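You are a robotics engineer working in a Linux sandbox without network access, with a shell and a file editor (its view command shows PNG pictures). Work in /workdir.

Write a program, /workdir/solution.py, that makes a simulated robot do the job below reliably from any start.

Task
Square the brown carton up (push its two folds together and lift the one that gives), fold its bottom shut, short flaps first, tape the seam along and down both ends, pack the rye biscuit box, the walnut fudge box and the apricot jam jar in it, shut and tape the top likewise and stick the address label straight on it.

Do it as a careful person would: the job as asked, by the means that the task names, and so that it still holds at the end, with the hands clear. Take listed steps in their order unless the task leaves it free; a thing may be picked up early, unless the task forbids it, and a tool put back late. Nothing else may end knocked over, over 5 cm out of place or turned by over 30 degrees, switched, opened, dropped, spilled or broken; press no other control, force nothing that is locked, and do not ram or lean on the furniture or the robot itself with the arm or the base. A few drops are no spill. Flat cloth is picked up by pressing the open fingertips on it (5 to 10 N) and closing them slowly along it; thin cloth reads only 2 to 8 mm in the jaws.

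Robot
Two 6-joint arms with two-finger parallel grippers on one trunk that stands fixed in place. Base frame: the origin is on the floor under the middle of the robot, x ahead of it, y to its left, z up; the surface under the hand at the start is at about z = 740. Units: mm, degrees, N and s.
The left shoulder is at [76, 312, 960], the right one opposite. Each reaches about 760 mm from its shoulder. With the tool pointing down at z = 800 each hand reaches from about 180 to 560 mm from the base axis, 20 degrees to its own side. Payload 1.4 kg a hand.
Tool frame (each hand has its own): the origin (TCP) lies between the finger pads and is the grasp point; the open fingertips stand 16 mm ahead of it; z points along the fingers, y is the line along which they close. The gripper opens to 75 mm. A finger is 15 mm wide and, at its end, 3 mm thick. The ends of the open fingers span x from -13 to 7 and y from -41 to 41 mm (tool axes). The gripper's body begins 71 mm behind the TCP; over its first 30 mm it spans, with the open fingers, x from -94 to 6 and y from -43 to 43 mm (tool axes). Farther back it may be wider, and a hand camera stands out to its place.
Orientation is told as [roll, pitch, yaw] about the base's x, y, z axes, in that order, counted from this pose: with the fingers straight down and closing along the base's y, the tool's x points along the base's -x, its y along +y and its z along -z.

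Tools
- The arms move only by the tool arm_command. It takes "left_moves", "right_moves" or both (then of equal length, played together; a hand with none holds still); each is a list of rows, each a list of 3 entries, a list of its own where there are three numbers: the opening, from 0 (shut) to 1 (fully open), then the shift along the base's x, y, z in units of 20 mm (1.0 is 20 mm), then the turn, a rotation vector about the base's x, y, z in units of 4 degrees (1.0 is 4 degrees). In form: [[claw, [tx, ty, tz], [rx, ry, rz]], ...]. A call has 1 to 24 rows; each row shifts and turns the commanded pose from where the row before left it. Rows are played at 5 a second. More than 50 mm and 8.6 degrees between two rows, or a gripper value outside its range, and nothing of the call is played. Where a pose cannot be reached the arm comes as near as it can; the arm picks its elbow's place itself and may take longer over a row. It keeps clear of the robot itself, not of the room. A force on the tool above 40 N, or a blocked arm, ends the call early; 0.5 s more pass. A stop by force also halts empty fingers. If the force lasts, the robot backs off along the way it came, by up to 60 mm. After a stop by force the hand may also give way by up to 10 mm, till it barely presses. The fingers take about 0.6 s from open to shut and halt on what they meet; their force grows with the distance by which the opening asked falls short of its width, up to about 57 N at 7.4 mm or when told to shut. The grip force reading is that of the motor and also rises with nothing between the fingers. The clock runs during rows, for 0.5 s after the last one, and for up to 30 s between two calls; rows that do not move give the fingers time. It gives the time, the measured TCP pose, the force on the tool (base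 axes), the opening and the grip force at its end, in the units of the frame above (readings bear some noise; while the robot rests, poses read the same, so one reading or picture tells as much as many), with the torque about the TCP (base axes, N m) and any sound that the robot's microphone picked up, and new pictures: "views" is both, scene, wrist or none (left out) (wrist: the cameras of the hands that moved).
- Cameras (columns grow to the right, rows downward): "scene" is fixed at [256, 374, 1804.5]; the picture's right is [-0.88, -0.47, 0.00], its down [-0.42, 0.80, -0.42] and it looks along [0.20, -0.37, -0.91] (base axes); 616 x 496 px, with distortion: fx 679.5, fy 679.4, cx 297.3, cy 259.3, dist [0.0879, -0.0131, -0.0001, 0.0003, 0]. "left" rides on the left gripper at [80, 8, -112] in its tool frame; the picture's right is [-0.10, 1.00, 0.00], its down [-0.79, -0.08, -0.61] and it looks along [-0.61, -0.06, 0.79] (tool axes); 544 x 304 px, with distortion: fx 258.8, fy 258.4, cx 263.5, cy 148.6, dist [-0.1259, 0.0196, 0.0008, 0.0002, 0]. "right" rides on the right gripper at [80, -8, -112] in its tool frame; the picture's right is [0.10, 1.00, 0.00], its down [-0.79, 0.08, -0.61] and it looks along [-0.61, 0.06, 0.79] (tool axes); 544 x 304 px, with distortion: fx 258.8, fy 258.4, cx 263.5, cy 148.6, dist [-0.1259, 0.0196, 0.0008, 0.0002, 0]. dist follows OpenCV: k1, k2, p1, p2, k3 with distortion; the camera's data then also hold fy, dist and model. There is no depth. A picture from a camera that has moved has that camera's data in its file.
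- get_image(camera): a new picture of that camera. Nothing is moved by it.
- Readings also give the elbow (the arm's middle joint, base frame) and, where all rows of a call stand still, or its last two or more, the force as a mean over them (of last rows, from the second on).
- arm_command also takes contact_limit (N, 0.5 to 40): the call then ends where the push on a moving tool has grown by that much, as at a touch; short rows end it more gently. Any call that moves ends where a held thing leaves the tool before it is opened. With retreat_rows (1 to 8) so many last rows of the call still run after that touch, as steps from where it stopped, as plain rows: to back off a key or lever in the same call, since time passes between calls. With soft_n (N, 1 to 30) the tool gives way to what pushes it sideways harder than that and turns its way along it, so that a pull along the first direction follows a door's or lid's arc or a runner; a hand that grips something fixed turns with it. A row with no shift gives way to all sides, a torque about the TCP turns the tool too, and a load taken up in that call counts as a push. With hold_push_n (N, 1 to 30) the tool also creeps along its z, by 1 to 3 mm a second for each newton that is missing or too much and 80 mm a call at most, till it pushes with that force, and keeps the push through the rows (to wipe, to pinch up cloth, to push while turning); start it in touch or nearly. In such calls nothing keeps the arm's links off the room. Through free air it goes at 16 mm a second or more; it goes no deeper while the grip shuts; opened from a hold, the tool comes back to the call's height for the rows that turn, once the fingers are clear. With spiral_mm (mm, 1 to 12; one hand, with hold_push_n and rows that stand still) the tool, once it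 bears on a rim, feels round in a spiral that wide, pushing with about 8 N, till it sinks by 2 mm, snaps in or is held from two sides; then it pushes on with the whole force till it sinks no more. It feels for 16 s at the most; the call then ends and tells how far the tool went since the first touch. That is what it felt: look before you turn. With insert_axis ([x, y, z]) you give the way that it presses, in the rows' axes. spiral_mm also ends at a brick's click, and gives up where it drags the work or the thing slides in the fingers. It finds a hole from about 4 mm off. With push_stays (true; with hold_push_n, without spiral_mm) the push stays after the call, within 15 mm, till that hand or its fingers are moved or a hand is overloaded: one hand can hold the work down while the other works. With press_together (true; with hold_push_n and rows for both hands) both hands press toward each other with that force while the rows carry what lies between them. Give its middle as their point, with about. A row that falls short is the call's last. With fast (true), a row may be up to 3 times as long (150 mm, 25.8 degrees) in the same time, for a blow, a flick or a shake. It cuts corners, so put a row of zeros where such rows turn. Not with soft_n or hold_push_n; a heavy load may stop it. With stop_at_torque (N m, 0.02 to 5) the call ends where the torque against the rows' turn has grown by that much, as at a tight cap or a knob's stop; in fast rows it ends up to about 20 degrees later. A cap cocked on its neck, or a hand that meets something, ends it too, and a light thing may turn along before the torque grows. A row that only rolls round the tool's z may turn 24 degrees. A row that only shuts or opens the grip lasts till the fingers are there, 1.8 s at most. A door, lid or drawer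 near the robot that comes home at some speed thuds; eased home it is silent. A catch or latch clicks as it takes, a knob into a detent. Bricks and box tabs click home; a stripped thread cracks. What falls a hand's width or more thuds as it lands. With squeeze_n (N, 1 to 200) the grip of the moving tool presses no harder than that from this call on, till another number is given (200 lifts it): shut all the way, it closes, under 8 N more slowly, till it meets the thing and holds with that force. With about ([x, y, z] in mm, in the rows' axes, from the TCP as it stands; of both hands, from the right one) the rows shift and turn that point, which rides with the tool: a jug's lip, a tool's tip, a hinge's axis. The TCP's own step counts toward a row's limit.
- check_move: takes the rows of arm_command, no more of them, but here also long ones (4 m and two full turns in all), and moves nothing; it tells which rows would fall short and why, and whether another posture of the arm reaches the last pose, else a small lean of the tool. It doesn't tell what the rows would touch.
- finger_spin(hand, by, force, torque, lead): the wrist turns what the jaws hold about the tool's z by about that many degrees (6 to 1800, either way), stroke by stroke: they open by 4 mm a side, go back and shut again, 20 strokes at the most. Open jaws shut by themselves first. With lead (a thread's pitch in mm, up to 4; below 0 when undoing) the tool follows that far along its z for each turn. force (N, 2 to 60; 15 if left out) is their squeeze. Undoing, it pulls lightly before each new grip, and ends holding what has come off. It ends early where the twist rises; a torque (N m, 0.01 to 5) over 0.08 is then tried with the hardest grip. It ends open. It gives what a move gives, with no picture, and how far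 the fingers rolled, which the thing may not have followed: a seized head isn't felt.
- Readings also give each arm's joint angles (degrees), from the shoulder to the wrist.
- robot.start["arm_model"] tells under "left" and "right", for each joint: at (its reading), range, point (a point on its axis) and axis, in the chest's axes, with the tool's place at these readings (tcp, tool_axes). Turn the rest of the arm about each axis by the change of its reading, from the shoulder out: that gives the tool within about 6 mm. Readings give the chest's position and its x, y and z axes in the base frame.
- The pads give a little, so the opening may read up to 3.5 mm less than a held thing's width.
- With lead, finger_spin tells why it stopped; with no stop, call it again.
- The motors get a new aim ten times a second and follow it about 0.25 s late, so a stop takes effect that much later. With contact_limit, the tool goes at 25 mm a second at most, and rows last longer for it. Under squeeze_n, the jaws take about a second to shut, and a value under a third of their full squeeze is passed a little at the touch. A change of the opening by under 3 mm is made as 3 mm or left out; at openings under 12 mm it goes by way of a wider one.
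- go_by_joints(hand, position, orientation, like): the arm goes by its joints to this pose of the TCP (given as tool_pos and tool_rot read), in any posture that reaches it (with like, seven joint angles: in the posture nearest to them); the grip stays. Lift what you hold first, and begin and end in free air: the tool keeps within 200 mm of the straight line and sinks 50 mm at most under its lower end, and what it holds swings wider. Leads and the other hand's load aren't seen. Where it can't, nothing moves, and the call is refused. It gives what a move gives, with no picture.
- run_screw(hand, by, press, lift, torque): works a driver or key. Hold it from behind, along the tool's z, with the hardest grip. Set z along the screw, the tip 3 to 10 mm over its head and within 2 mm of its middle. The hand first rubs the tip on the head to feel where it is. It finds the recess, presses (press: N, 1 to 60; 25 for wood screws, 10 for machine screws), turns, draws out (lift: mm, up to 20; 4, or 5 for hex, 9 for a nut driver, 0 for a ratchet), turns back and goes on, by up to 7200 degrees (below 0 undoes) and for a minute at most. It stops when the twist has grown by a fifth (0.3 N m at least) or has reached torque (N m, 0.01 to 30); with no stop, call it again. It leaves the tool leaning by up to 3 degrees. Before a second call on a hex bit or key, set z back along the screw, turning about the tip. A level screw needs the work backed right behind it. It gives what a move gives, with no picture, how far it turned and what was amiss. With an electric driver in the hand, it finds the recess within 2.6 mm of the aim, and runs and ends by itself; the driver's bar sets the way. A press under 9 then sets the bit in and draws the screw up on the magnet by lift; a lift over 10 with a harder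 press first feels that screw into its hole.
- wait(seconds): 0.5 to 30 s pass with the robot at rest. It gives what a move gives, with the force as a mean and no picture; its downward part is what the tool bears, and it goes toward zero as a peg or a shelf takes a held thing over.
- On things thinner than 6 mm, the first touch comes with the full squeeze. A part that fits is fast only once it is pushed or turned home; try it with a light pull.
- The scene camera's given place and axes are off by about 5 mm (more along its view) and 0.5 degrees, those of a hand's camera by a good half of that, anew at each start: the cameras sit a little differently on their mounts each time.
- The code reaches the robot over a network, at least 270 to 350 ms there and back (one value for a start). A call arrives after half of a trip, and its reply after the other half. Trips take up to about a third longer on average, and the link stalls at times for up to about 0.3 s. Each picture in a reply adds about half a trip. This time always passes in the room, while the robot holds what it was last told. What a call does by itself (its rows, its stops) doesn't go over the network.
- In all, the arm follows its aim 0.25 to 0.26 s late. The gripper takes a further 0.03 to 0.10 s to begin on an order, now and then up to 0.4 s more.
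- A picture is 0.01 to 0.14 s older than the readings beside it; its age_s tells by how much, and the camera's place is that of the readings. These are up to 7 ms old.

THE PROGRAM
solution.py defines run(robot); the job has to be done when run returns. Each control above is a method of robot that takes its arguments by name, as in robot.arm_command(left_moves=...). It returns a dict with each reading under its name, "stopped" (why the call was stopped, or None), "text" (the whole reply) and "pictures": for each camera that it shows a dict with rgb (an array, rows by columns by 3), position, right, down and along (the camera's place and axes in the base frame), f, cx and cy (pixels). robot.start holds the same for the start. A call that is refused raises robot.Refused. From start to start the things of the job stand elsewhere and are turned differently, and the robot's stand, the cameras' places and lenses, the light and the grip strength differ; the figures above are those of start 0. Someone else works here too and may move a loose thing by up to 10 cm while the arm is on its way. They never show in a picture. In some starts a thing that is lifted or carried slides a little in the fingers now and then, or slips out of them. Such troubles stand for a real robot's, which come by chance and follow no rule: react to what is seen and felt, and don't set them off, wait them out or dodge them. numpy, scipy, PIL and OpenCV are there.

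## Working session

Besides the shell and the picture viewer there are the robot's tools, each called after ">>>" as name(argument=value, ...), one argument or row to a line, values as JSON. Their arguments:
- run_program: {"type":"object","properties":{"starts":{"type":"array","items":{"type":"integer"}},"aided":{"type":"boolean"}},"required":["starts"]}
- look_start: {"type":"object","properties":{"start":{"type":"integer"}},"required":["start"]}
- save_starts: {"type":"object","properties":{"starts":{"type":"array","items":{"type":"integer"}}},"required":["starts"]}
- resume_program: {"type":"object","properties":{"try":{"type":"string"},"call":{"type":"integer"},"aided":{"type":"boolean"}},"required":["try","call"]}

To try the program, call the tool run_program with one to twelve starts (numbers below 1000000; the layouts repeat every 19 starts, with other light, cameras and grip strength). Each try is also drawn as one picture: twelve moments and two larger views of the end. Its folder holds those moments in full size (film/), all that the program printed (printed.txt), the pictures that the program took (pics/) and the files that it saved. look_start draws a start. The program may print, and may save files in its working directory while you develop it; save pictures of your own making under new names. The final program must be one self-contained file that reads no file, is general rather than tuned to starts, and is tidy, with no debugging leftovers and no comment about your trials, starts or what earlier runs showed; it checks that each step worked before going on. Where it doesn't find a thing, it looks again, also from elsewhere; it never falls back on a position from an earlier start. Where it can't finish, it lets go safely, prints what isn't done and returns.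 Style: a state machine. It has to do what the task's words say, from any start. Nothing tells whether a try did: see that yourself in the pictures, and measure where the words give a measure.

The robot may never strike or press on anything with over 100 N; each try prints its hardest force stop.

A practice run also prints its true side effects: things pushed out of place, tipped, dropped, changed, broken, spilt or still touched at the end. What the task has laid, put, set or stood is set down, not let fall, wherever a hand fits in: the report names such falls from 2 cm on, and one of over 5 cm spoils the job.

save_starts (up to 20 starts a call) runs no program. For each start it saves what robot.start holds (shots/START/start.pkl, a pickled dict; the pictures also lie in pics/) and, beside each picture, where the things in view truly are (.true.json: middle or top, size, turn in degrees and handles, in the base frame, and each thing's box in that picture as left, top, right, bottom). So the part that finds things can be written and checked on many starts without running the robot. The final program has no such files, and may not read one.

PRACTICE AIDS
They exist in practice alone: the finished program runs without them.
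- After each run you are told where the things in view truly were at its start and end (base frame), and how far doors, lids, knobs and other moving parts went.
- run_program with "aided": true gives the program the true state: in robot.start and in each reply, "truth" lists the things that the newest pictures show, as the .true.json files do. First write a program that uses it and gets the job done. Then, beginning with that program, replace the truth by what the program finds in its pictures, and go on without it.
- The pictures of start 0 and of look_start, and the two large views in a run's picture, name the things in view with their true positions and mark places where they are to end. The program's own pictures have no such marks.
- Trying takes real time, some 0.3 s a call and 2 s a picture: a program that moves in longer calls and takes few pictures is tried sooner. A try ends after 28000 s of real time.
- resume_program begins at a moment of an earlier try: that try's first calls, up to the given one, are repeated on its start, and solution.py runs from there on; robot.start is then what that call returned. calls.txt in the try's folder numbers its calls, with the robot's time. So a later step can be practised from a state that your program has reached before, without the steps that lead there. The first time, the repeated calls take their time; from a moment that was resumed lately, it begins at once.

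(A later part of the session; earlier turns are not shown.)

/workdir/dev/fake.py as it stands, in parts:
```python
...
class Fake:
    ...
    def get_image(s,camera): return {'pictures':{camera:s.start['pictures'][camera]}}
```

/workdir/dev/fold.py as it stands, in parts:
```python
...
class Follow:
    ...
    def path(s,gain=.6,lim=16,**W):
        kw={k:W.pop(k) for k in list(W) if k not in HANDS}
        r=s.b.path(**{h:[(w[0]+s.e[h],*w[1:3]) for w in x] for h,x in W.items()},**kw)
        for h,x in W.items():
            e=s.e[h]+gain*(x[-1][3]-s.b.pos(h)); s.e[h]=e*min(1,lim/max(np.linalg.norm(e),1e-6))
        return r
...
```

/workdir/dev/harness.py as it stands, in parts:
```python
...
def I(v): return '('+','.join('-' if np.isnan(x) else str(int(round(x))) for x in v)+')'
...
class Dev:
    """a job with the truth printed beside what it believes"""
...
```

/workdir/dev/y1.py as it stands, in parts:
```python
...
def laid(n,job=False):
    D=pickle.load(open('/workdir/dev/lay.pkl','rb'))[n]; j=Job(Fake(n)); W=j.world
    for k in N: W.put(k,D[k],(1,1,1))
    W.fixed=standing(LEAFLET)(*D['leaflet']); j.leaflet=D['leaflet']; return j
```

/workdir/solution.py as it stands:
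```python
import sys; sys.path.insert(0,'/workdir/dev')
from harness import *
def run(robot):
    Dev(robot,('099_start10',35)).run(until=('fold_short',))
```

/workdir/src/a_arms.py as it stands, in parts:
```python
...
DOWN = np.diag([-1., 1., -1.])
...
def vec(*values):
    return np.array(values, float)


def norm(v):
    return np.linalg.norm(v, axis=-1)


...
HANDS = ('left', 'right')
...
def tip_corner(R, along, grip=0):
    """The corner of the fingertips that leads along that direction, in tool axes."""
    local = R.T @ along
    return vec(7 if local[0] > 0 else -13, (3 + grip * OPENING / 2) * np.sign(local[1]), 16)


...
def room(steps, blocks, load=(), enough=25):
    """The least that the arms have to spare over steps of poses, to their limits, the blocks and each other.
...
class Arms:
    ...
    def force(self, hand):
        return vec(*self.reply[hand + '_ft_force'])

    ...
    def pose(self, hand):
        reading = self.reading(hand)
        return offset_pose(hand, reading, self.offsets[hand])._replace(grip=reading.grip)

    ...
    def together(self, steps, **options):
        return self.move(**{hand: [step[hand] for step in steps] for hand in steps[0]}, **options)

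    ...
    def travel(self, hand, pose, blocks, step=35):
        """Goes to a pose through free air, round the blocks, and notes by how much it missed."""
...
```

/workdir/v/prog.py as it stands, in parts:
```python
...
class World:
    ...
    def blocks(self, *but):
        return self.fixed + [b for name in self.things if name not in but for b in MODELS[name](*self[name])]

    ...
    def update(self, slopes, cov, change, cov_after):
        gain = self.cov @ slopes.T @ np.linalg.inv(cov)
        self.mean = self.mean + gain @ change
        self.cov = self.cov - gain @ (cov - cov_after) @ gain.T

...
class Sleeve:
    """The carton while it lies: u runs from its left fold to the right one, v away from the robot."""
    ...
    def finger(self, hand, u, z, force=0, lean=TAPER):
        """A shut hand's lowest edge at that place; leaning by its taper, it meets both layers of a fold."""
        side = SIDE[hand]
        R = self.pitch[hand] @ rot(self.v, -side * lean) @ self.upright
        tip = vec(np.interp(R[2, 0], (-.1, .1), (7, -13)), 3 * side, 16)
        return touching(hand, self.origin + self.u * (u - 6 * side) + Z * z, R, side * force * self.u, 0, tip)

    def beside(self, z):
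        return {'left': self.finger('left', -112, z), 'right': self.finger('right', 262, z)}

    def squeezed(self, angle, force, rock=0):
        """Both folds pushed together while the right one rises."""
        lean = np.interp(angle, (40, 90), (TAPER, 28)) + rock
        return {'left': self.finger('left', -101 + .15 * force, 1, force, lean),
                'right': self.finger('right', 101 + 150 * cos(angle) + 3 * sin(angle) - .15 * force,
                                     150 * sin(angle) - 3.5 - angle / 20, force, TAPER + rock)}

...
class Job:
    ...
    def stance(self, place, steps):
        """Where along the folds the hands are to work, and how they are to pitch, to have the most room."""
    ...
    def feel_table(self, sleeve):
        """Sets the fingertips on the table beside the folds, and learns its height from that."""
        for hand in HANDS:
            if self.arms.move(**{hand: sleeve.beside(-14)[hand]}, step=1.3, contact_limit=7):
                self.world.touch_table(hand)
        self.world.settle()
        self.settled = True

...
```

```bash
cd /workdir; cat dev/harness.py dev/sq.py dev/dry.py dev/fake.py dev/z.py; cat runs/100_start10/calls.txt | tail -20; ls runs/100_start10 runs/100_start10/film
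```

```text
"""development only: runs src/* with truth logging, a watchdog and saved states"""
import sys,os,signal,pickle,time,types,json,traceback,glob,numpy as np
np.set_printoptions(precision=1,suppress=True,linewidth=220)
FILES=('a_arms.py','b_eyes.py','c_poses.py','d_job.py')
def load(folder=None):
    m=types.ModuleType('prog'); sys.modules['prog']=m
    src=''.join(open('/workdir/src/'+f).read() for f in FILES); f=os.path.abspath('prog.py') if folder else '/workdir/v/prog.py'; open(f,'w').write(src)
    exec(compile(src,f,'exec'),m.__dict__); return m
def I(v): return '('+','.join('-' if np.isnan(x) else str(int(round(x))) for x in v)+')'
class Spy:
    def __init__(s,r): s.r=r; s.start=r.start; s.Refused=r.Refused; s.n=0; s.T={}; s.fresh=set(); s.last=r.start; s.log=[]; s.take(r.start)
    def take(s,x):
        if 'left_tool_pos' in x: s.last=x
        if x.get('truth'):
            for t in x['truth']: s.T[t['name'].replace('brown carton ','')]=t
            s.fresh={t['name'].replace('brown carton ','') for t in x['truth']}
        return x
    def __getattr__(s,k):
        f=getattr(s.r,k)
        def g(**kw):
            if s.n>3000: raise SystemExit
            x=f(**kw); s.n+=1
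            odd=[l for l in x['text'].split('\n') if l and not l.startswith(('time_s','left_','right_','chest','stops so far')) and 'joints allow' not in l and not l.startswith('heard: rip') and 'as much as was asked' not in l]
            if k!='get_image' and odd: print(f'   [{s.n}]',[l[:110] for l in odd])
            return s.take(x)
        return g
def watchdog(t):
    def boom(*a): traceback.print_stack(a[1]); print('WATCHDOG'); sys.stdout.flush(); os._exit(1)
    try: signal.signal(signal.SIGVTALRM,boom); signal.setitimer(signal.ITIMER_VIRTUAL,t)
    except Exception as e: print('no watchdog',e)
NAMES={'flat carton':'brown carton','gun':'red tape gun','feeder':'label feeder'}
def true_state(P,T,fresh,name):
    """what the world's state of that name should be"""
    nan=np.nan; now=lambda k:T[k]['now'] if k in fresh else nan
    if name in P.RIM:
        F=[f'{x} {name} flap' for x in (('left','right','back','front') if name=='bottom' else ('right','left','back','front'))]
        ang=[T[k]['now'] for k in ('left wall','right wall') if k in fresh]+[180-T[k]['now'] for k in ('back wall',) if k in fresh]
        if 'brown carton' not in fresh: return np.full(8,nan)
        c=T['brown carton']; sk=(ang[0]-90 if ang else 0)*(1 if name=='bottom' else -1); seam=(c['yaw']+180)%360 if name=='bottom' else c['yaw']%360
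        m=np.array(c['centre'])+P.seam_axes(seam)@[P.sin(sk),P.cos(sk),0]*76
        return np.array([*m[:2],seam,sk if ang else nan,*map(now,F)])
    k='brown carton' if 'carton' in name else NAMES.get(name,name)
    if k not in T: return np.full(5 if name=='lying carton' else 3,nan)
    o=[*T[k]['centre'][:2],T[k]['yaw']]
    return np.array(o+[now('right wall'),now('back bottom flap')] if name=='lying carton' else o)
class Dev:
    """a job with the truth printed beside what it believes"""
    def __init__(s,robot,resume=None,cpu=400):
        watchdog(cpu); s.P=P=load('.'); s.r=r=Spy(robot); s.t0=time.time(); s.views=[]
        if resume:
            d=pickle.load(open(glob.glob(f'/workdir/runs/{resume[0]}*/state_{resume[1]}.pkl')[0],'rb')); s.j=j=d['job']; r.n=d['n']; r.T=d['T']; j.arms.robot=r
        else: s.j=j=P.Job(r)
        look,shoot,observe=P.Job.look,P.World.shoot,P.World.observe; s.seen=[]
        def looked(j,name,spread,views,*a,**k):
            s.seen=[]; before=j.world[name]; ok=look(j,name,spread,views,*a,**k); t=true_state(P,r.T,s.fresh,name); e=j.world[name]-t
            if len(t)==3: e[2]=P.wrap(e[2],180)*(name!=P.JAR)
            print(f' [{r.n}] look {name[:7]} {"ok" if ok else "NO"} true{I(t)} err{I(e)}',*s.seen[:6]); s.fresh=set(); s.views.append((r.n,name,spread,before,j.world[name],t,[s.pack(v) for v in views])); return ok
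        def shot(w,c): v=shoot(w,c); s.fresh|=r.fresh; return v
        def observed(w,v,names,trial=False,**k):
            o=observe(w,v,names,trial,**k)
            if not trial: s.seen.append(v.camera[0]+'%d/%d'%o[names[0]])
            return o
        play=P.Arms.play; log=open('log.txt','w')
        def played(a,tracks,**k):
            try: return play(a,tracks,**k)
            finally:
                M,o=(j.rim().axes,j.rim().middle) if j.end in j.world.things else (np.eye(3),0)
                log.write(f'{r.n} {j.state[:9]} t{a.reply["time_s"]:.0f}'+''.join(f' |{h[0]} {I((a.pose(h).p-o)@M)} e{I((a.pose(h).p-a.goal(h).p)@M)} F{I(a.force(h)@M)} g{a.gap(h):.0f}' for h in tracks)+' '+' '.join(l[7:] for l in a.reply['text'].split('\n') if l.startswith('heard'))+'\n'); log.flush()
        P.Arms.play=played
        shows=P.Job.shows
        def showed(j,name,*a): o=shows(j,name,*a); print('  shows',name,round(o,2)); return o
        P.Job.shows=showed
        s.fresh=set(); P.Job.look,P.World.shoot,P.World.observe=looked,shot,observed
    @staticmethod
    def pack(v): return (v.camera,dict(position=v.told.p,right=v.told.R[:,0],down=v.told.R[:,1],along=v.told.R[:,2],f=v.K[0,0],fy=v.K[1,1],cx=v.K[0,2],cy=v.K[1,2],dist=v.dist,rgb=v.rgb),{h:tuple(x) for h,x in v.readings.items()})
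    def keep(s):
        a=s.j.arms; reply=a.reply; a.robot=None; a.reply={k:v for k,v in reply.items() if k not in('pictures','truth')}
        try: pickle.dump(dict(job=s.j,n=s.r.n,T=s.r.T),open(f'state_{s.r.n}.pkl','wb'))
        finally: a.robot=s.r; a.reply=reply
    def tell(s,tag='',name=None):
        """the true state from a new scene picture"""
        j=s.j; P=s.P; r=s.r; r.get_image(camera='scene'); name=name or [k for k in j.world.things if k in P.RIM or 'carton' in k][0]
        o=f' [{r.n}] {tag} true{I(true_state(P,r.T,r.fresh,name))}'
        if name in P.RIM:
            k=j.rim(); o+=''.join(f' {h[0]}{I((j.arms.pose(h).p-k.middle)@k.axes)}F{I(j.arms.force(h)@k.axes)}' for h in P.HANDS)
        print(o)
    def run(s,until=(),most=60):
        j=s.j; P=s.P
        try:
            for _ in range(most):
                if j.state=='done' or j.state in until or (j.state,j.end) in until: break
                st=j.state; j.step(); s.keep()
                if st=='survey': print(' survey',*[k[:2]+I(j.world[k]-true_state(P,s.r.T,(),k))[:-1].rsplit(',',1)[0]+')' for k in j.world.things])
                print(f'== {s.r.n} {j.state} {j.end[:3]} ({time.time()-s.t0:.0f}s)')
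        except P.Trouble as e: print('TROUBLE',j.state,repr(e)[:200],traceback.extract_tb(e.__traceback__)[-3:][0].line[:70]); s.tell()
        finally: pickle.dump(s.views,open('views.pkl','wb'))
from harness import *
def go(robot,variants,resume=('090_start17',37)):
    D=Dev(robot,resume); j=D.j; P=D.P; A=j.arms; W=j.world; globals().update({k:getattr(P,k) for k in 'X Y Z vec cos sin touching rot DOWN Sleeve HANDS Blocked'.split()})
    if j.state=='survey': D.run(until=('square',))
    st,shift=j.plan_sleeve(); print(st); s=Sleeve(*W['flat carton'],*st)
    for h,p in s.beside(45).items(): j.travel(h,p)
    A.together([s.beside(14)],step=15,learn=.8); j.feel_table(s)
    def truth(): D.r.get_image(camera='scene'); c=D.r.T['brown carton']; return vec(*c['centre'][:2],c['yaw'])
    off=W['flat carton']-truth(); home=W['flat carton']
    for lean,zl,roll,zr,steps in variants:
        t=truth()+off; u=P.heading(t[2]); back=(home-t)[:2]@u[:2]; s=Sleeve(*t,*st); R=rot(s.v,roll-24)@s.R['right']; L=rot(s.v,st[1]-lean)@s.R['left']
        TL,TR=vec(-3,-3,16),vec(-3,3,16)
        def sq(z,f,out=0,up=0,by=0):
            u=np.sqrt(350**2-z**2)-100
            return {'left':touching('left',s.origin+s.u*(-100+.15*f-out+by)+Z*(zl+up),L,s.u*f,0,TL),'right':touching('right',s.origin+s.u*(u-.15*f+out+by)+Z*(z+zr+up),R,-s.u*f,0,TR)}
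        def zs(): return [(A.pose(h).p+A.pose(h).R@T-s.origin)[2] for h,T in zip(HANDS,(TL,TR))]
        o=f'{lean},{zl} {roll},{zr}:'
        try:
            A.together([sq(0,0,12,20)],step=15); A.together([sq(0,0,10,1)],step=7,learn=1); A.together([sq(0,0,3,0,0),sq(0,0,0,0,back),sq(0,2,0,0,back)],step=3); o+=' z%.1f,%.1f'%tuple(zs())
            for z,f in steps:
                A.together([sq(z,f,0,0,back)],step=7,swing=3); D.r.get_image(camera='scene'); T=D.r.T; w=T['left wall']['now']
                o+=f" |w{w:.1f} F{-A.force('left')@s.u:.0f},{A.force('right')@s.u:.0f}"
                if w>3 or A.force('right')@s.u<f/3: break
            o+=' z%.1f,%.1f'%tuple(zs())
        except Blocked: o+=' BLOCKED'
        print(o)
        A.together([sq(6,2,0,2,back),sq(6,0,15,4,back),sq(0,0,15,30,back)],step=10)
from y8 import *
# dry run of the moves with the truth for eyes
def dry(n,until,verbose=False):
    j=laid(n); r=j.arms.robot; j.parks={h:j.choose_park(h) for h in HANDS}; j.settled=True; j.state='square'; j.park(*HANDS); out=[]
    j.shows=lambda a,b,v:1*(a!='flat carton'); j.look=lambda *a,**k:True; j.shots=lambda *a:[]; j.world.shoot=lambda c:None; j.arms.gap=lambda h:max(r.r[h+'_finger_gap'],2.5); w=[None]
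    def hook(x):
        A=j.arms; old=A.reply; A.reply=x; st={h:A.pose(h) for h in HANDS}; A.reply=old; B={k:b for k,b in things(j).items() if 'carton' not in k and k not in RIM and not (k=='gun' and 'gun' in j.state)}
        ld=A.load['right']; s,c=rate(j,[st],B,ld); A.load['right']=ld; w[0]=[min(w[0][0],(s[0],*s[2:],r.rows)),min(w[0][1],(c[0],*c[2:],r.rows))]
    r.hook=hook
    for _ in range(40):
        if j.state=='done' or j.state in until: break
        st=j.state; w[0]=[(99,),(99,)]; t=time.time()
        try: j.step()
        except Trouble as e: out.append(f'{st} TROUBLE {e}'); break
        if verbose or w[0][0][0]<2 or w[0][1][0]<3: out.append(f'{st}:{w[0][0]}{w[0][1]}')
    return j,out
if __name__=='__main__':
    for n in eval(sys.argv[1]):
        j,o=dry(n,sys.argv[2:]); print(n,j.place,j.arms.robot.rows,*o)
"""a robot that does as told, for dry runs"""
import pickle,numpy as np
from scipy.spatial.transform import Rotation as Rot
class Fake:
    class Refused(Exception): pass
    def __init__(s,n,pic=None):
        s.start=pickle.load(open(f'/workdir/shots/{n}/start.pkl','rb')); s.r=dict(s.start); s.r['text']=''; s.pic=pic; s.rows=0; s.calls=0; s.hook=None
    def arm_command(s,**kw):
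        s.r=dict(s.r); s.calls+=1; n=max(len(kw.get(h+'_moves',[])) for h in ('left','right')); assert 1<=n<=24
        for i in range(n):
            for h in ('left','right'):
                if h+'_moves' not in kw: continue
                g,t,w=kw[h+'_moves'][i]; assert 0<=g<=1 and np.linalg.norm(t)<=2.5 and np.linalg.norm(w)<=2.15,(g,t,w)
                s.r[h+'_tool_pos']=np.array(s.r[h+'_tool_pos'])+20*np.array(t); s.r[h+'_finger_gap']=75*g
                s.r[h+'_tool_rot']=(Rot.from_rotvec(np.radians(4*np.array(w)))*Rot.from_euler('xyz',s.r[h+'_tool_rot'],degrees=True)).as_euler('xyz',degrees=True)
            s.rows+=1
            if s.hook: s.hook(s.r)
        return s.r
    def wait(s,seconds): return s.r
    def get_image(s,camera): return {'pictures':{camera:s.start['pictures'][camera]}}
import sys,glob,cv2,numpy as np
from cam import *
# zoomed crops of the last scene pictures round a point
run=sorted(glob.glob('/workdir/runs/*_start*'))[-1] if sys.argv[1]=='last' else glob.glob(f'/workdir/runs/{sys.argv[1]}*')[0]
idx=eval('np.s_[%s]'%sys.argv[2]); P=np.array(eval(sys.argv[3]),float); w=int(sys.argv[4]) if len(sys.argv)>4 else 110; cols=int(sys.argv[5]) if len(sys.argv)>5 else 3
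F=sorted(glob.glob(run+'/pics/*scene.png'))[idx]; T=[]
for f in F:
    c=Cam.load(f); u,v=c.proj(P); k=200/w
    im=cv2.warpAffine(c.rgb,np.array([[k,0,200-k*u],[0,k,200-k*v]]),(400,400),flags=cv2.INTER_CUBIC); cv2.putText(im,f.split('/')[-1][:3],(4,14),0,.5,(255,255,0)); T.append(im)
while len(T)%cols: T.append(T[0]*0)
Image.fromarray(np.vstack([np.hstack(T[i:i+cols]) for i in range(0,len(T),cols)])).save('/workdir/v/a.png')
34 87.0 s get_image
35 91.2 s arm_command
36 96.0 s arm_command
37 99.5 s arm_command
38 99.9 s get_image
39 100.5 s get_image
40 101.0 s get_image
41 102.8 s arm_command
42 105.7 s arm_command
43 109.1 s arm_command
44 110.1 s arm_command
45 112.4 s arm_command
46 118.1 s arm_command
47 123.5 s arm_command
48 128.6 s arm_command
49 130.6 s arm_command
50 131.0 s get_image
51 131.5 s get_image
52 132.0 s get_image
53 133.1 s get_image
runs/100_start10:
calls.txt
film
film.png
log.txt
pics
printed.txt
prog.py
solution.py
views.pkl

runs/100_start10/film:
00_0s.png
01_13s.png
02_28s.png
03_40s.png
04_53s.png
05_68s.png
06_79s.png
07_96s.png
08_106s.png
09_123s.png
10_131s.png
11_133s.png
```

View /workdir/runs/100_start10/film/09_123s.png

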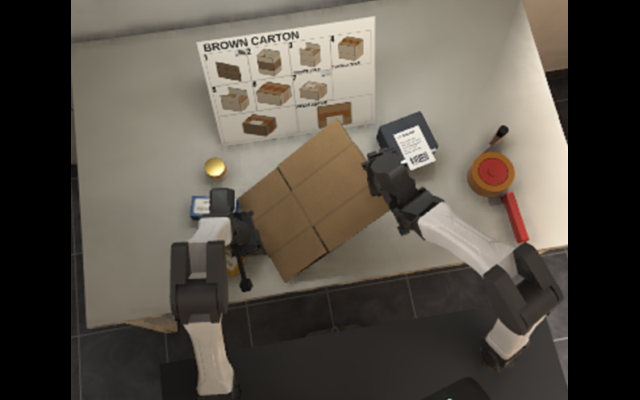

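```bash
cd /workdir; cat runs/099_start10/printed.txt; cat runs/099_start10/solution.py; cat runs/099_start10/log.txt | tail -40
```

```text
 survey fl(9,7) fe(9,6) gu(9,8) ry(8,5) wa(10,5) ap(7,5)
== 35 square bot (43s)
(-42, 24, (0, 30))
   [39] ['stopped in row 10 (left hand): the force on the tool changed by as much as was asked; the commanded pose now l']
   [40] ['stopped in row 13 (right hand): the force on the tool changed by as much as was asked; the commanded pose now ']
33,3.5 30,9: z4.6,8.9 |w2.0 F10,9 |w2.5 F18,17 |w8.1 F23,23 z8.2,25.0
33,3.5 30,7: z6.0,7.2 |w2.0 F10,10 |w2.0 F16,16 |w2.0 F22,24 |w7.8 F29,28 z9.0,24.4
   [70] ['stopped in row 3 (left hand): the force on the tool passed its limit at 40 N (the readings are from after the ']
25,2.5 30,10.5: z2.7,10.4 BLOCKED
25,5 30,9: z6.1,7.8 |w2.0 F9,8 |w2.1 F16,15 |w2.1 F24,23 |w9.1 F29,26 z9.2,27.0
15,2 15,3: z2.6,4.5 |w2.0 F8,11 |w5.4 F17,17 z7.3,16.7
5,2 5,3: z2.4,4.2 |w2.0 F11,9 |w2.0 F16,15 |w2.1 F21,23 |w5.5 F30,30 z5.7,16.2
import sys; sys.path.insert(0,'/workdir/dev')
from sq import *
def run(robot):
    S=((5,12),(14,18),(14,25),(14,32))
    go(robot,[(33,3.5,30,9,S),(33,3.5,30,7,S),(25,2.5,30,10.5,S),(25,5,30,9,S),(15,2,15,3,S),(5,2,5,3,S)],None)
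45 square t114 |l (403,160,756) e(0,2,0) F(-1,2,3) g0 |r (453,-199,758) e(0,-2,-3) F(-2,-1,1) g0 
46 square t116 |l (404,156,758) e(-5,18,-11) F(-4,10,0) g0 |r (450,-194,764) e(11,-20,-10) F(4,-9,-1) g0 
48 square t118 |l (403,154,759) e(-9,27,-19) F(-2,18,0) g0 |r (453,-192,773) e(22,-31,-17) F(2,-17,-2) g0 
50 square t120 |l (403,152,760) e(-11,37,-28) F(0,24,-2) g0 |r (452,-190,774) e(30,-43,-24) F(5,-23,2) g0 
52 square t124 |l (399,177,782) e(-1,1,-3) F(1,0,-1) g0 |r (458,-216,788) e(0,0,-2) F(0,0,-1) g0 
54 square t126 |l (399,178,773) e(-2,0,-1) F(1,0,-1) g0 |r (462,-209,778) e(-1,0,0) F(-2,0,1) g0 
55 square t127 |l (400,175,756) e(-1,-1,0) F(-2,1,2) g0 |r (463,-207,759) e(0,-1,1) F(0,0,2) g0 
56 square t130 |l (405,161,758) e(0,1,0) F(-2,1,1) g0 |r (461,-200,756) e(2,-2,-1) F(1,-2,2) g0 
57 square t132 |l (404,157,759) e(-7,17,-11) F(0,10,0) g0 |r (457,-195,761) e(11,-20,-10) F(4,-10,-3) g0 
59 square t134 |l (405,156,759) e(-9,27,-19) F(-6,15,0) g0 |r (460,-192,771) e(22,-31,-15) F(4,-16,-2) g0 
61 square t136 |l (406,154,760) e(-11,38,-29) F(-5,22,-1) g0 |r (459,-190,773) e(32,-42,-21) F(6,-24,-1) g0 
63 square t138 |l (405,152,760) e(-13,47,-40) F(-6,28,-1) g0 |r (460,-187,773) e(43,-52,-30) F(3,-28,3) g0 
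65 square t142 |l (400,177,783) e(-1,-1,-2) F(0,1,-2) g0 |r (465,-218,782) e(0,-1,-3) F(0,-1,-2) g0 
67 square t144 |l (399,178,776) e(1,0,0) F(-2,1,2) g0 |r (460,-211,779) e(0,-1,0) F(0,0,2) g0 
68 square t146 |l (398,177,759) e(0,1,2) F(0,0,2) g0 |r (460,-208,761) e(0,-1,1) F(-1,-2,2) g0 
69 square t148 |l (396,169,756) e(-6,15,1) F(2,15,16) g0 |r (457,-200,760) e(1,-2,-1) F(-1,0,0) g0 
70 square t149 |l (397,167,758) e(0,0,0) F(-2,1,1) g0 |r (455,-197,762) e(0,0,0) F(1,-1,-1) g0 
71 square t152 |l (399,174,782) e(1,0,-2) F(1,0,-2) g0 |r (462,-218,787) e(0,-1,-2) F(0,0,-2) g0 
73 square t154 |l (400,181,776) e(1,1,0) F(-3,-1,1) g0 |r (456,-207,778) e(1,-1,0) F(0,0,2) g0 
74 square t155 |l (399,179,757) e(0,1,0) F(0,1,4) g0 |r (455,-205,758) e(1,-1,-1) F(-1,0,1) g0 
75 square t158 |l (403,160,759) e(-1,4,-1) F(0,1,0) g0 |r (451,-199,757) e(0,-2,-3) F(-2,0,0) g0 
76 square t160 |l (402,153,760) e(-10,21,-12) F(1,9,-2) g0 |r (451,-195,762) e(12,-20,-12) F(1,-8,-1) g0 
78 square t162 |l (403,152,761) e(-13,32,-19) F(-6,15,0) g0 |r (452,-193,773) e(22,-31,-16) F(2,-15,0) g0 
80 square t164 |l (403,150,762) e(-17,45,-30) F(-8,23,0) g0 |r (452,-190,775) e(32,-41,-22) F(6,-22,-2) g0 
82 square t166 |l (403,148,762) e(-19,57,-41) F(-9,28,0) g0 |r (451,-188,776) e(41,-52,-31) F(2,-26,2) g0 
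84 square t170 |l (399,176,784) e(-1,1,-4) F(0,0,-2) g0 |r (458,-217,787) e(1,0,-2) F(1,0,-2) g0 
86 square t172 |l (399,175,776) e(-1,1,-1) F(-4,0,0) g0 |r (460,-207,774) e(-1,0,-1) F(2,0,-1) g0 
87 square t174 |l (399,173,758) e(-2,2,0) F(0,1,5) g0 |r (459,-205,757) e(-1,-1,1) F(-2,-1,7) g0 
88 square t176 |l (398,169,758) e(-9,18,-1) F(3,9,14) g1 |r (459,-203,756) e(-1,-9,2) F(-7,-8,21) g0 
89 square t178 |l (405,144,761) e(-13,21,-8) F(0,8,3) g0 |r (460,-197,758) e(11,-29,-7) F(0,-12,1) g0 
91 square t180 |l (405,144,762) e(-19,36,-15) F(-4,16,2) g0 |r (460,-193,768) e(19,-41,-12) F(5,-16,-1) g0 
93 square t184 |l (400,171,784) e(-1,0,-3) F(4,0,-2) g0 |r (465,-214,780) e(1,0,-4) F(0,0,-3) g0 
95 square t186 |l (403,167,777) e(0,2,-1) F(-2,1,2) g0 |r (471,-208,774) e(0,1,0) F(-2,-1,1) g0 
96 square t187 |l (403,165,759) e(-2,2,0) F(0,1,2) g0 |r (470,-207,757) e(-1,0,2) F(-3,-1,11) g0 
97 square t190 |l (402,162,758) e(-7,15,0) F(0,5,5) g0 |r (469,-205,756) e(3,-13,3) F(-4,-6,18) g0 
98 square t192 |l (408,144,760) e(-15,28,-6) F(-4,10,1) g0 |r (468,-193,758) e(9,-31,-5) F(3,-8,1) g0 
100 square t194 |l (408,143,760) e(-24,45,-12) F(-3,15,2) g0 |r (468,-190,766) e(15,-45,-9) F(2,-15,-1) g0 
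102 square t196 |l (408,141,761) e(-32,63,-21) F(0,21,2) g0 |r (464,-188,766) e(19,-62,-15) F(7,-22,-1) g0 
104 square t198 |l (408,139,761) e(-39,81,-31) F(-4,30,2) g0 |r (466,-185,768) e(29,-77,-20) F(4,-30,2) g0 
106 square t203 |l (400,167,784) e(-3,-1,-4) F(0,0,-2) g0 |r (472,-212,781) e(0,0,-3) F(0,-1,-2) g0 
```

```bash
cd /workdir; cat > dev/sq.py <<'EOF'
from harness import *
def go(robot,variants,resume):
    D=Dev(robot,resume); j=D.j; P=D.P; A=j.arms; W=j.world; globals().update({k:getattr(P,k) for k in 'X Y Z vec cos sin touching rot DOWN Sleeve HANDS Blocked'.split()})
    if j.state=='survey': D.run(until=('square',))
    place=W['flat carton']
    st=j.stance(place, lambda sleeve: [sleeve.beside(45), sleeve.beside(1), sleeve.squeezed(7, 28), sleeve.squeezed(45, 12), sleeve.squeezed(90, 4)]); print(st); s=Sleeve(*place,*st)
    for h,p in s.beside(45).items(): j.travel(h,p)
    A.together([s.beside(12)],step=15,learn=.8); j.feel_table(s)
    def truth(): D.r.get_image(camera='scene'); c=D.r.T['brown carton']; return vec(*c['centre'][:2],c['yaw'])
    off=W['flat carton']-truth(); home=W['flat carton']
    for ll,zl,lr,zr in variants:
        t=truth()+off; s=Sleeve(*t,*st)
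        def sq(z,f,out=0,up=0):
            u=np.sqrt(352**2-z**2)-101
            return {'left':s.finger('left',-101+.15*f-out,zl+up,f,ll),'right':s.finger('right',u-.15*f+out,z+zr+up,f,lr)}
        def tips():
            o=[]
            for h in HANDS:
                p=A.pose(h); o.append(p.p+p.R@P.tip_corner(p.R,-Z)-s.origin)
            return o
        o=f'{ll},{zl} {lr},{zr}:'
        try:
            A.together([sq(0,0,10,10)],step=15); A.together([sq(0,0,8,1)],step=5,learn=1); A.together([sq(0,0,0),sq(0,2,0)],step=3); o+=' z%.1f,%.1f'%tuple(x[2] for x in tips())
            for z,f in ((6,12),(14,18),(14,24),(14,31)):
                A.together([sq(z,f)],step=7,swing=3); D.r.get_image(camera='scene'); T=D.r.T; w=T['left wall']['now']; a,b=tips()
                o+=f" |w{w:.1f} F{-A.force('left')@s.u:.0f},{A.force('right')@s.u:.0f} d{P.norm(a-b)-350:.0f}"
                if w>3 or A.force('right')@s.u<f/3: break
            o+=' z%.1f,%.1f c%.1f'%(*(x[2] for x in tips()),T['brown carton']['centre'][2]-740)
        except Blocked: o+=' BLOCKED'
        print(o)
        A.together([sq(4,2,0,2),sq(4,0,10,4),sq(0,0,12,12)],step=10)
EOF
cat > solution.py <<'EOF'
import sys; sys.path.insert(0,'/workdir/dev')
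from sq import *
def run(robot):
    go(robot,[(15,1,15,1.6),(22,1,22,1.6),(22,1,22,5.5),(30,.5,30,5),(10,1,10,1.6),(22,1,15,4)],('099_start10',35))
EOF
```

```text
(no output)
```

>>> resume_program(
  try="099_start10",
  call=35,
  aided=true,
)

```text
start 10: the program ran to its end; ended at 200 s after 76 calls; force stops 0; side effects: none; picture: runs/101_start10/film.png
truly, at the start (base frame, mm): brown carton middle [456.0, 53.0, 742.0], turned -81.0 degrees; rye biscuit box middle [533.0, 267.0, 760.0], turned 78.0 degrees; brown carton inside top [410.0, 46.0, 818.0], turned -81.0 degrees; walnut fudge box middle [399.0, 279.0, 758.0], turned 48.0 degrees; apricot jam jar middle [632.0, 267.0, 765.0], turned -95.0 degrees; address label middle [586.0, -248.0, 815.0], turned -77.0 degrees; brown carton back bottom flap middle [389.0, -109.0, 751.0], turned to 0.0 degrees (shut 90.0, open 0.0); brown carton front bottom flap middle [366.0, 39.0, 742.0], turned to 0.0 degrees (shut 90.0, open 0.0); brown carton back wall middle [479.0, -95.0, 751.0], turned to 178.0 degrees (shut 90.0, open 0.0); brown carton left bottom flap middle [366.0, 65.0, 748.0], turned to 0.0 degrees (shut 90.0, open 0.0); brown carton left wall middle [452.0, 78.0, 748.0], turned to 2.0 degrees (shut 90.0, open 0.0); brown carton back top flap middle [570.0, -81.0, 751.0], turned to 0.0 degrees (shut 90.0, open 0.0); brown carton front top flap middle [546.0, 68.0, 742.0], turned to 0.0 degrees (shut 90.0, open 0.0); brown carton left top flap middle [539.0, 92.0, 748.0], turned to 0.0 degrees (shut 90.0, open 0.0); label feeder middle [616.0, -241.0, 777.0], turned -77.0 degrees; red tape gun middle [459.0, -447.0, 769.0], turned 2.0 degrees
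truly, at the end (base frame, mm): rye biscuit box middle [533.0, 267.0, 760.0], turned 78.0 degrees; brown carton inside top [400.0, 46.0, 818.0], turned -81.0 degrees; walnut fudge box middle [399.0, 279.0, 758.0], turned 48.0 degrees; apricot jam jar middle [632.0, 267.0, 765.0], turned -95.0 degrees; address label middle [586.0, -248.0, 815.0], turned -77.0 degrees; brown carton left wall middle [443.0, 79.0, 748.0], turned to 2.0 degrees (shut 90.0, open 0.0); brown carton right wall middle [475.0, -119.0, 744.0], turned to 2.0 degrees (shut 90.0, open 0.0); brown carton left bottom flap middle [357.0, 65.0, 748.0], turned to 0.0 degrees (shut 90.0, open 0.0); brown carton right bottom flap middle [389.0, -133.0, 744.0], turned to -0.0 degrees (shut 90.0, open 0.0); brown carton back wall middle [471.0, -94.0, 751.0], turned to 178.0 degrees (shut 90.0, open 0.0); brown carton front bottom flap middle [357.0, 39.0, 742.0], turned to 0.0 degrees (shut 90.0, open 0.0); brown carton back bottom flap middle [381.0, -109.0, 751.0], turned to 0.0 degrees (shut 90.0, open 0.0); brown carton left top flap middle [529.0, 93.0, 748.0], turned to -0.0 degrees (shut 90.0, open 0.0); label feeder middle [616.0, -241.0, 777.0], turned -77.0 degrees; brown carton back top flap middle [561.0, -80.0, 751.0], turned to 0.0 degrees (shut 90.0, open 0.0); brown carton front top flap middle [537.0, 68.0, 742.0], turned to 0.4 degrees (shut 90.0, open 0.0)
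truly, parts that move: brown carton back bottom flap turns from 90 (shut) to 0 (open) degrees: 0 at the start, 0 to 0 on the way, 0 at the end; brown carton front bottom flap turns from 90 (shut) to 0 (open) degrees: 0 at the start, 0 to 0 on the way, 0 at the end; brown carton back wall turns from 90 (shut) to 0 (open) degrees: 178 at the start, 172.1 to 178 on the way, 178 at the end; brown carton left bottom flap turns from 90 (shut) to 0 (open) degrees: 0 at the start, 0 to 0 on the way, 0 at the end; brown carton left wall turns from 90 (shut) to 0 (open) degrees: 2 at the start, 2 to 7.9 on the way, 2 at the end; brown carton back top flap turns from 90 (shut) to 0 (open) degrees: 0 at the start, 0 to 0 on the way, 0 at the end; brown carton front top flap turns from 90 (shut) to 0 (open) degrees: 0 at the start, 0 to 0.4 on the way, 0.4 at the end; brown carton left top flap turns from 90 (shut) to 0 (open) degrees: 0 at the start, 0 to 0 on the way, -0 at the end
(-25, (0, 40))
15,1 15,1.6: z0.9,2.7 |w2.0 F10,10 d-7 |w2.0 F18,16 d-11 |w7.1 F22,21 d-15 z3.2,18.2 c2.0
22,1 22,1.6: z1.9,2.6 |w2.0 F10,9 d-7 |w2.0 F16,16 d-11 |w2.0 F21,21 d-14 |w2.0 F30,28 d-19 z5.7,21.5 c2.0
22,1 22,5.5: z1.8,5.9 |w2.0 F9,9 d-7 |w2.0 F17,17 d-11 |w7.9 F22,22 d-15 z4.5,22.5 c2.0
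30,0.5 30,5: z1.6,5.5 |w2.0 F8,8 d-6 |w7.1 F15,15 d-10 z4.4,22.0 c2.0
10,1 10,1.6: z1.6,-0.2 |w2.0 F11,10 d-7 |w2.0 F16,14 d-11 |w2.0 F21,21 d-15 |w2.0 F28,27 d-19 z4.6,16.9 c2.0
22,1 15,4: z2.5,3.1 |w2.0 F9,9 d-7 |w2.0 F17,15 d-10 |w2.0 F23,22 d-14 |w2.1 F29,29 d-19 z5.6,22.7 c2.0
```

```bash
cd /workdir/dev; cat y1.py y8.py; cat > y12.py <<'EOF'
from y8 import *
for n in eval(sys.argv[1]):
    j=laid(n); W=j.world; place=W['flat carton']; blocks=W.blocks('flat carton'); o=f'{n} {I(place)}'
    for lean in (15,25,30):
        def steps(s,h):
            if h=='left': return [s.finger(h,-109,30,0,lean),s.finger(h,-109,1,0,lean),s.finger(h,-97,1,0,lean)]
            return [s.finger(h,259,30,0,lean),s.finger(h,259,5,0,lean),s.finger(h,245,20,0,lean)]
        best=[]
        for along in (-10,-25,-40,5,20,35):
            r=[max((room([{h:p} for p in steps(Sleeve(*place,along,(pt,pt)),h)],blocks,enough=16)-abs(pt)/10,pt) for pt in (0,10,20,30,40,-10,-20)) for h in HANDS]
            best.append((min(r[0][0],r[1][0]),along,[(round(a),b) for a,b in r]))
        o+=f' | {lean}: {max(best)[1:]}'
    print(o)
EOF
timeout 250 python y12.py "range(0,19,2)" & timeout 250 python y12.py "range(1,19,2)"; wait
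```

```text
import sys; sys.path.insert(0,'/workdir/dev')
from harness import *; from fake import Fake
import cv2
P=load(); globals().update({k:v for k,v in P.__dict__.items() if not k.startswith('__')})
N={'flat carton':'brown carton','gun':'red tape gun','feeder':'label feeder',RYE:RYE,FUDGE:FUDGE,JAR:JAR}
def views(n,run='088'):
    V,T=pickle.load(open(f'/workdir/runs/{run}_start{n}/views.pkl','rb'))
    return [View(c,p,{h:Pose(*x) for h,x in r.items()}) for c,p,r in V],T
def err(W,T,k):
    if k not in W.things: return 'none'
    if N[k] not in T: return W[k]
    e=W[k]-vec(*T[N[k]]['centre'][:2],T[N[k]]['yaw']); e[2]=wrap(e[2],180)*(k!=JAR); return e
if __name__=='__main__':
    rows=[]
    for n in (1,7,14,15,17):
        Vs,T=views(n); v=Vs[0]; W=World(Arms(Fake(n))); W.aim(v); print(n,v.white,v.eye)
        ims=[v.rgb]+[np.repeat((v.like(s)*255).astype(np.uint8)[...,None],3,2) for s in ('card','yellow','jar','white')]
        rows.append(np.hstack([cv2.resize(i,(370,298),interpolation=cv2.INTER_AREA) for i in ims]))
    cv2.imwrite('/workdir/v/a.png',np.vstack(rows)[...,::-1])
def draw(W,v,names,at=None,w=60,size=300):
    W.aim(v); B=[b for k in names for b in MODELS[k](*W[k])]; v.hidden+=W.blocks(*names); own,pl,n,outer=v.outline(B)
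    uv=v.project(points_on(B,own,pl)) if len(own) else np.zeros((0,2)); c=v.project(np.mean([b.mid for b in B],0) if at is None else at); k=size/2/w
    im=cv2.warpAffine(v.rgb,np.array([[k,0,size/2-k*c[0]],[0,k,size/2-k*c[1]]]),(size,size),flags=cv2.INTER_CUBIC)
    for p in uv: cv2.circle(im,tuple(int(x) for x in np.rint((p-c)*k+size/2)),1,(0,255,0),-1)
    return im
def save(ims,cols=4):
    ims=ims+[ims[0]*0]*(-len(ims)%cols); cv2.imwrite('/workdir/v/a.png',np.vstack([np.hstack(ims[i:i+cols]) for i in range(0,len(ims),cols)])[...,::-1])
def laid(n,job=False):
    D=pickle.load(open('/workdir/dev/lay.pkl','rb'))[n]; j=Job(Fake(n)); W=j.world
    for k in N: W.put(k,D[k],(1,1,1))
    W.fixed=standing(LEAFLET)(*D['leaflet']); j.leaflet=D['leaflet']; return j
from y1 import *
PART=['tip']*2+['fing']*14+['body']*9+['neck']*3+['stalk']*3+['cam']
def rate(j,steps,blocks,load=()):
    """least slack and clearance, with the part"""
    A=j.arms; A.load['right']=load; worst=[(99,)]*2
    for i,st in enumerate(steps):
        for h,p in st.items():
            q,s=solve(h,p.p,p.R); o=st.get(OTHER[h],Pose(vec(250,-560*SIDE[h],955),DOWN,1))
            m,r=balls(h,q,p.grip,A.load[h]); m2,r2=balls(OTHER[h],solve(OTHER[h],o.p,o.R)[0],o.grip,A.load[OTHER[h]])
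            c={'arm':(norm(m[0][:,None]-m2[0])-r2).min(1)-r,'body':distances(m[0],BODY)-r,'table':np.where(np.arange(len(r))<6,99,m[0][:,2]-740-r)}
            for k,b in blocks.items(): c[k]=distances(m[0],b)-r
            names=PART+['gun']*len(A.load[h])+['wrist']*3+['fore']*7+['upper']*7
            worst[0]=min(worst[0],(round(s),i,h[0],int(np.minimum(q-LIMITS[:,0],LIMITS[:,1]-q).argmin())+1))
            for k,v in c.items(): worst[1]=min(worst[1],(round(v.min()),i,h[0],names[v.argmin()],k[:6]))
    A.load['right']=(); return worst
def things(j,*but): return {**{k:MODELS[k](*j.world[k]) for k in j.world.things if k not in but},'leaflet':j.world.fixed}
if __name__=='__main__':
  for n in range(19):
    j=laid(n); W=j.world; x,y,yaw=W['flat carton']; B=things(j,'flat carton'); s=Sleeve(x,y,yaw); S=np.clip(y+100-40,0,150)
    st=[s.squeezed(a,f) for a,f in ((2,0),(2,12),(10,12),(22,6),(45,3))]+[{'left':s.left(S-100,6),'right':s.astride(90,S)},{'right':s.astride(135,S,8)}]
    H=s.origin+s.v*(15-53)+s.u*(S+13)+Z*153
    print(n,W['flat carton'],rate(j,st,B),'|',rate(j,[{'right':flap_pinch(H,yaw+90,45,1)},{'right':flap_pinch(H-Z*35-s.v*16,yaw+90,45,1)},{'right':flap_pinch(H-Z*12-s.v*39,yaw+90,45,1)}],B),H)
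1 (340,103,-119) | 15: (20, [(16, 0), (1, -20)]) | 25: (35, [(16, 0), (-4, -20)]) | 30: (35, [(16, 0), (-3, -20)])
3 (370,34,-107) | 15: (5, [(16, 0), (16, 0)]) | 25: (20, [(16, 0), (16, 0)]) | 30: (20, [(16, 0), (16, 0)])
5 (350,81,-110) | 15: (20, [(16, 0), (16, 0)]) | 25: (35, [(16, 0), (15, 10)]) | 30: (35, [(14, 10), (15, 10)])
7 (359,25,-90) | 15: (5, [(13, 0), (13, 20)]) | 25: (5, [(6, 0), (13, 30)]) | 30: (-10, [(3, 10), (13, 30)])
9 (470,184,-83) | 15: (-40, [(16, 0), (-10, 20)]) | 25: (-40, [(16, 0), (-14, 30)]) | 30: (-40, [(15, 10), (-16, 30)])
11 (400,132,-108) | 15: (20, [(16, 0), (16, 0)]) | 25: (5, [(14, 10), (16, 0)]) | 30: (5, [(10, 20), (16, 0)])
13 (388,47,-117) | 15: (35, [(16, 0), (16, 0)]) | 25: (35, [(16, 0), (16, 0)]) | 30: (35, [(16, 0), (16, 0)])
15 (487,68,-120) | 15: (-25, [(15, 10), (16, 0)]) | 25: (-40, [(15, 10), (16, 0)]) | 30: (-10, [(14, 20), (16, 0)])
17 (405,118,-121) | 15: (35, [(16, 0), (16, 0)]) | 25: (20, [(16, 0), (16, 0)]) | 30: (35, [(15, 10), (16, 0)])
0 (464,-26,-94) | 15: (35, [(11, 10), (13, 30)]) | 25: (35, [(8, 10), (12, 40)]) | 30: (35, [(8, 10), (12, 40)])
2 (382,147,-86) | 15: (-40, [(16, 0), (16, 0)]) | 25: (-40, [(16, 0), (16, 0)]) | 30: (-40, [(16, 0), (16, 0)])
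4 (410,197,-85) | 15: (-40, [(6, 40), (-5, 40)]) | 25: (-40, [(-4, 40), (-10, 40)]) | 30: (-40, [(-8, 30), (-15, 40)])
6 (398,174,-99) | 15: (-40, [(11, 40), (16, 0)]) | 25: (-40, [(8, 40), (16, 0)]) | 30: (-40, [(2, 40), (16, 0)])
8 (323,127,-85) | 15: (-40, [(16, 0), (14, 20)]) | 25: (-10, [(13, 20), (12, 40)]) | 30: (-25, [(10, 10), (12, 40)])
10 (456,53,-81) | 15: (-40, [(16, 0), (13, 30)]) | 25: (-40, [(16, 0), (13, 30)]) | 30: (-40, [(16, 0), (13, 30)])
12 (476,146,-64) | 15: (20, [(14, 20), (-6, 20)]) | 25: (35, [(13, 30), (-16, 20)]) | 30: (-25, [(16, 0), (-20, 0)])
14 (344,83,-83) | 15: (-40, [(-1, 10), (-3, 40)]) | 25: (-40, [(-8, 10), (-10, 40)]) | 30: (-40, [(-12, 10), (-13, 40)])
16 (361,63,-112) | 15: (20, [(16, 0), (16, 0)]) | 25: (35, [(16, 0), (16, 0)]) | 30: (35, [(16, 0), (16, 0)])
18 (353,165,-87) | 15: (-40, [(16, 0), (13, 30)]) | 25: (-40, [(15, 10), (13, 30)]) | 30: (-25, [(14, 20), (12, 40)])
```

```bash
cd /workdir; cat > solution.py <<'EOF'
import sys; sys.path.insert(0,'/workdir/dev')
from sq import *
def run(robot):
    go(robot,[(30,.5,30,5),(30,-1,30,5),(30,.5,30,3),(30,.5,30,7),(30,2.5,30,5),(30,-1,30,6)],('090_start17',37))
EOF
```

```text
(no output)
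```

>>> resume_program(
  try="090_start17",
  call=37,
  aided=true,
)

```text
start 17: the program ran to its end; ended at 175 s after 48 calls; force stops 0; side effects: none; picture: runs/102_start17/film.png
truly, at the start (base frame, mm): rye biscuit box middle [431.0, 424.0, 760.0], turned -55.0 degrees; brown carton inside top [365.0, 142.0, 818.0], turned -121.0 degrees; walnut fudge box middle [281.0, 378.0, 758.0], turned 2.0 degrees; apricot jam jar middle [532.0, 348.0, 765.0], turned -98.0 degrees; address label middle [481.0, -161.0, 815.0], turned -89.0 degrees; red tape gun middle [418.0, -348.0, 769.0], turned -13.0 degrees; brown carton left bottom flap middle [343.0, 184.0, 748.0], turned to 0.0 degrees (shut 90.0, open 0.0); brown carton front bottom flap middle [327.0, 165.0, 742.0], turned to 0.0 degrees (shut 90.0, open 0.0); brown carton left wall middle [418.0, 139.0, 748.0], turned to 2.0 degrees (shut 90.0, open 0.0); label feeder middle [512.0, -160.0, 777.0], turned -89.0 degrees; brown carton back bottom flap middle [250.0, 36.0, 751.0], turned to 0.0 degrees (shut 90.0, open 0.0); brown carton right top flap middle [390.0, -77.0, 744.0], turned to -0.0 degrees (shut 90.0, open 0.0); brown carton right bottom flap middle [240.0, 12.0, 744.0], turned to -0.0 degrees (shut 90.0, open 0.0); brown carton left top flap middle [493.0, 95.0, 748.0], turned to 0.0 degrees (shut 90.0, open 0.0); brown carton back wall middle [328.0, -11.0, 751.0], turned to 178.0 degrees (shut 90.0, open 0.0); brown carton back top flap middle [407.0, -58.0, 751.0], turned to 0.0 degrees (shut 90.0, open 0.0)
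truly, at the end (base frame, mm): brown carton middle [370.0, 67.0, 742.0], turned -117.0 degrees; rye biscuit box middle [431.0, 424.0, 760.0], turned -55.0 degrees; brown carton inside top [328.0, 88.0, 818.0], turned -117.0 degrees; walnut fudge box middle [281.0, 378.0, 758.0], turned 2.0 degrees; apricot jam jar middle [532.0, 348.0, 765.0], turned -98.0 degrees; address label middle [481.0, -161.0, 815.0], turned -89.0 degrees; brown carton right wall middle [291.0, -90.0, 744.0], turned to 2.0 degrees (shut 90.0, open 0.0); brown carton left wall middle [382.0, 89.0, 748.0], turned to 2.0 degrees (shut 90.0, open 0.0); brown carton back wall middle [302.0, -67.0, 751.0], turned to 178.0 degrees (shut 90.0, open 0.0); brown carton left top flap middle [460.0, 49.0, 748.0], turned to 0.0 degrees (shut 90.0, open 0.0); brown carton left bottom flap middle [304.0, 129.0, 748.0], turned to 0.0 degrees (shut 90.0, open 0.0); brown carton back bottom flap middle [221.0, -25.0, 751.0], turned to 0.0 degrees (shut 90.0, open 0.0); brown carton back top flap middle [384.0, -108.0, 751.0], turned to 0.0 degrees (shut 90.0, open 0.0); brown carton front top flap middle [452.0, 25.0, 742.0], turned to 0.0 degrees (shut 90.0, open 0.0); brown carton front bottom flap middle [289.0, 108.0, 742.0], turned to 0.0 degrees (shut 90.0, open 0.0); red tape gun middle [418.0, -348.0, 769.0], turned -13.0 degrees
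truly, parts that move: brown carton left bottom flap turns from 90 (shut) to 0 (open) degrees: 0 at the start, 0 to 0 on the way, 0 at the end; brown carton front bottom flap turns from 90 (shut) to 0 (open) degrees: 0 at the start, 0 to 0 on the way, 0 at the end; brown carton left wall turns from 90 (shut) to 0 (open) degrees: 2 at the start, 2 to 2 on the way, 2 at the end; brown carton back bottom flap turns from 90 (shut) to 0 (open) degrees: 0 at the start, 0 to 0 on the way, 0 at the end; brown carton right top flap turns from 90 (shut) to 0 (open) degrees: -0 at the start, -0 to -0 on the way, 0 at the end; brown carton right bottom flap turns from 90 (shut) to 0 (open) degrees: -0 at the start, -0 to -0 on the way, 0 at the end; brown carton left top flap turns from 90 (shut) to 0 (open) degrees: 0 at the start, 0 to 0 on the way, 0 at the end; brown carton back wall turns from 90 (shut) to 0 (open) degrees: 178 at the start, 178 to 178 on the way, 178 at the end
ar as the arm can: row 5 (row 5: the arm would meet the robot's body; "]
   [59] ["right hand out of reach, approached as far as the arm can: row 1 (row 1: the arm would meet the robot's body; "]
   [60] ["right hand out of reach, approached as far as the arm can: row 1 (row 1: the arm would meet the robot's body; "]
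   [61] ["right hand out of reach, approached as far as the arm can: row 3 (row 3: the arm would meet the robot's body; "]
   [62] ["right hand out of reach, approached as far as the arm can: row 1 (row 1: the arm would meet the robot's body; "]
30,0.5 30,3: z2.2,8.2 |w2.0 F2,1 d-26 z2.1,8.2 c5.0
   [64] ["right hand out of reach, approached as far as the arm can: row 1 (row 1: the arm would meet the robot's body; "]
   [66] ["right hand out of reach, approached as far as the arm can: row 1 (row 1: the arm would meet the robot's body; "]
   [67] ["right hand out of reach, approached as far as the arm can: row 1 (row 1: the arm would meet the robot's body; "]
   [68] ["right hand out of reach, approached as far as the arm can: row 1 (row 1: the arm would meet the robot's body; "]
   [69] ["right hand out of reach, approached as far as the arm can: row 1 (row 1: the arm would meet the robot's body; "]
30,0.5 30,7: z2.9,8.2 |w2.0 F1,-2 d-39 z4.1,8.2 c5.0
   [71] ["right hand out of reach, approached as far as the arm can: row 1 (row 1: the arm would meet the robot's body; "]
   [73] ["right hand out of reach, approached as far as the arm can: row 1 (row 1: the arm would meet the robot's body; "]
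   [74] ["right hand out of reach, approached as far as the arm can: row 1 (row 1: the arm would meet the robot's body; "]
   [75] ["right hand out of reach, approached as far as the arm can: row 4 (row 4: the arm would meet the robot's body; "]
   [76] ["right hand out of reach, approached as far as the arm can: row 1 (row 1: the arm would meet the robot's body; "]
30,2.5 30,5: z3.7,8.2 |w2.0 F-2,-0 d-41 z4.3,8.2 c5.0
   [78] ["right hand out of reach, approached as far as the arm can: row 1 (row 1: the arm would meet the robot's body; "]
   [80] ["right hand out of reach, approached as far as the arm can: row 1 (row 1: the arm would meet the robot's body; "]
   [81] ["right hand out of reach, approached as far as the arm can: row 1 (row 1: the arm would meet the robot's body; "]
   [82] ["right hand out of reach, approached as far as the arm can: row 1 (row 1: the arm would meet the robot's body; "]
30,-1 30,6: z4.9,8.2 |w2.0 F-1,-0 d-17 z4.6,28.6 c2.0
```

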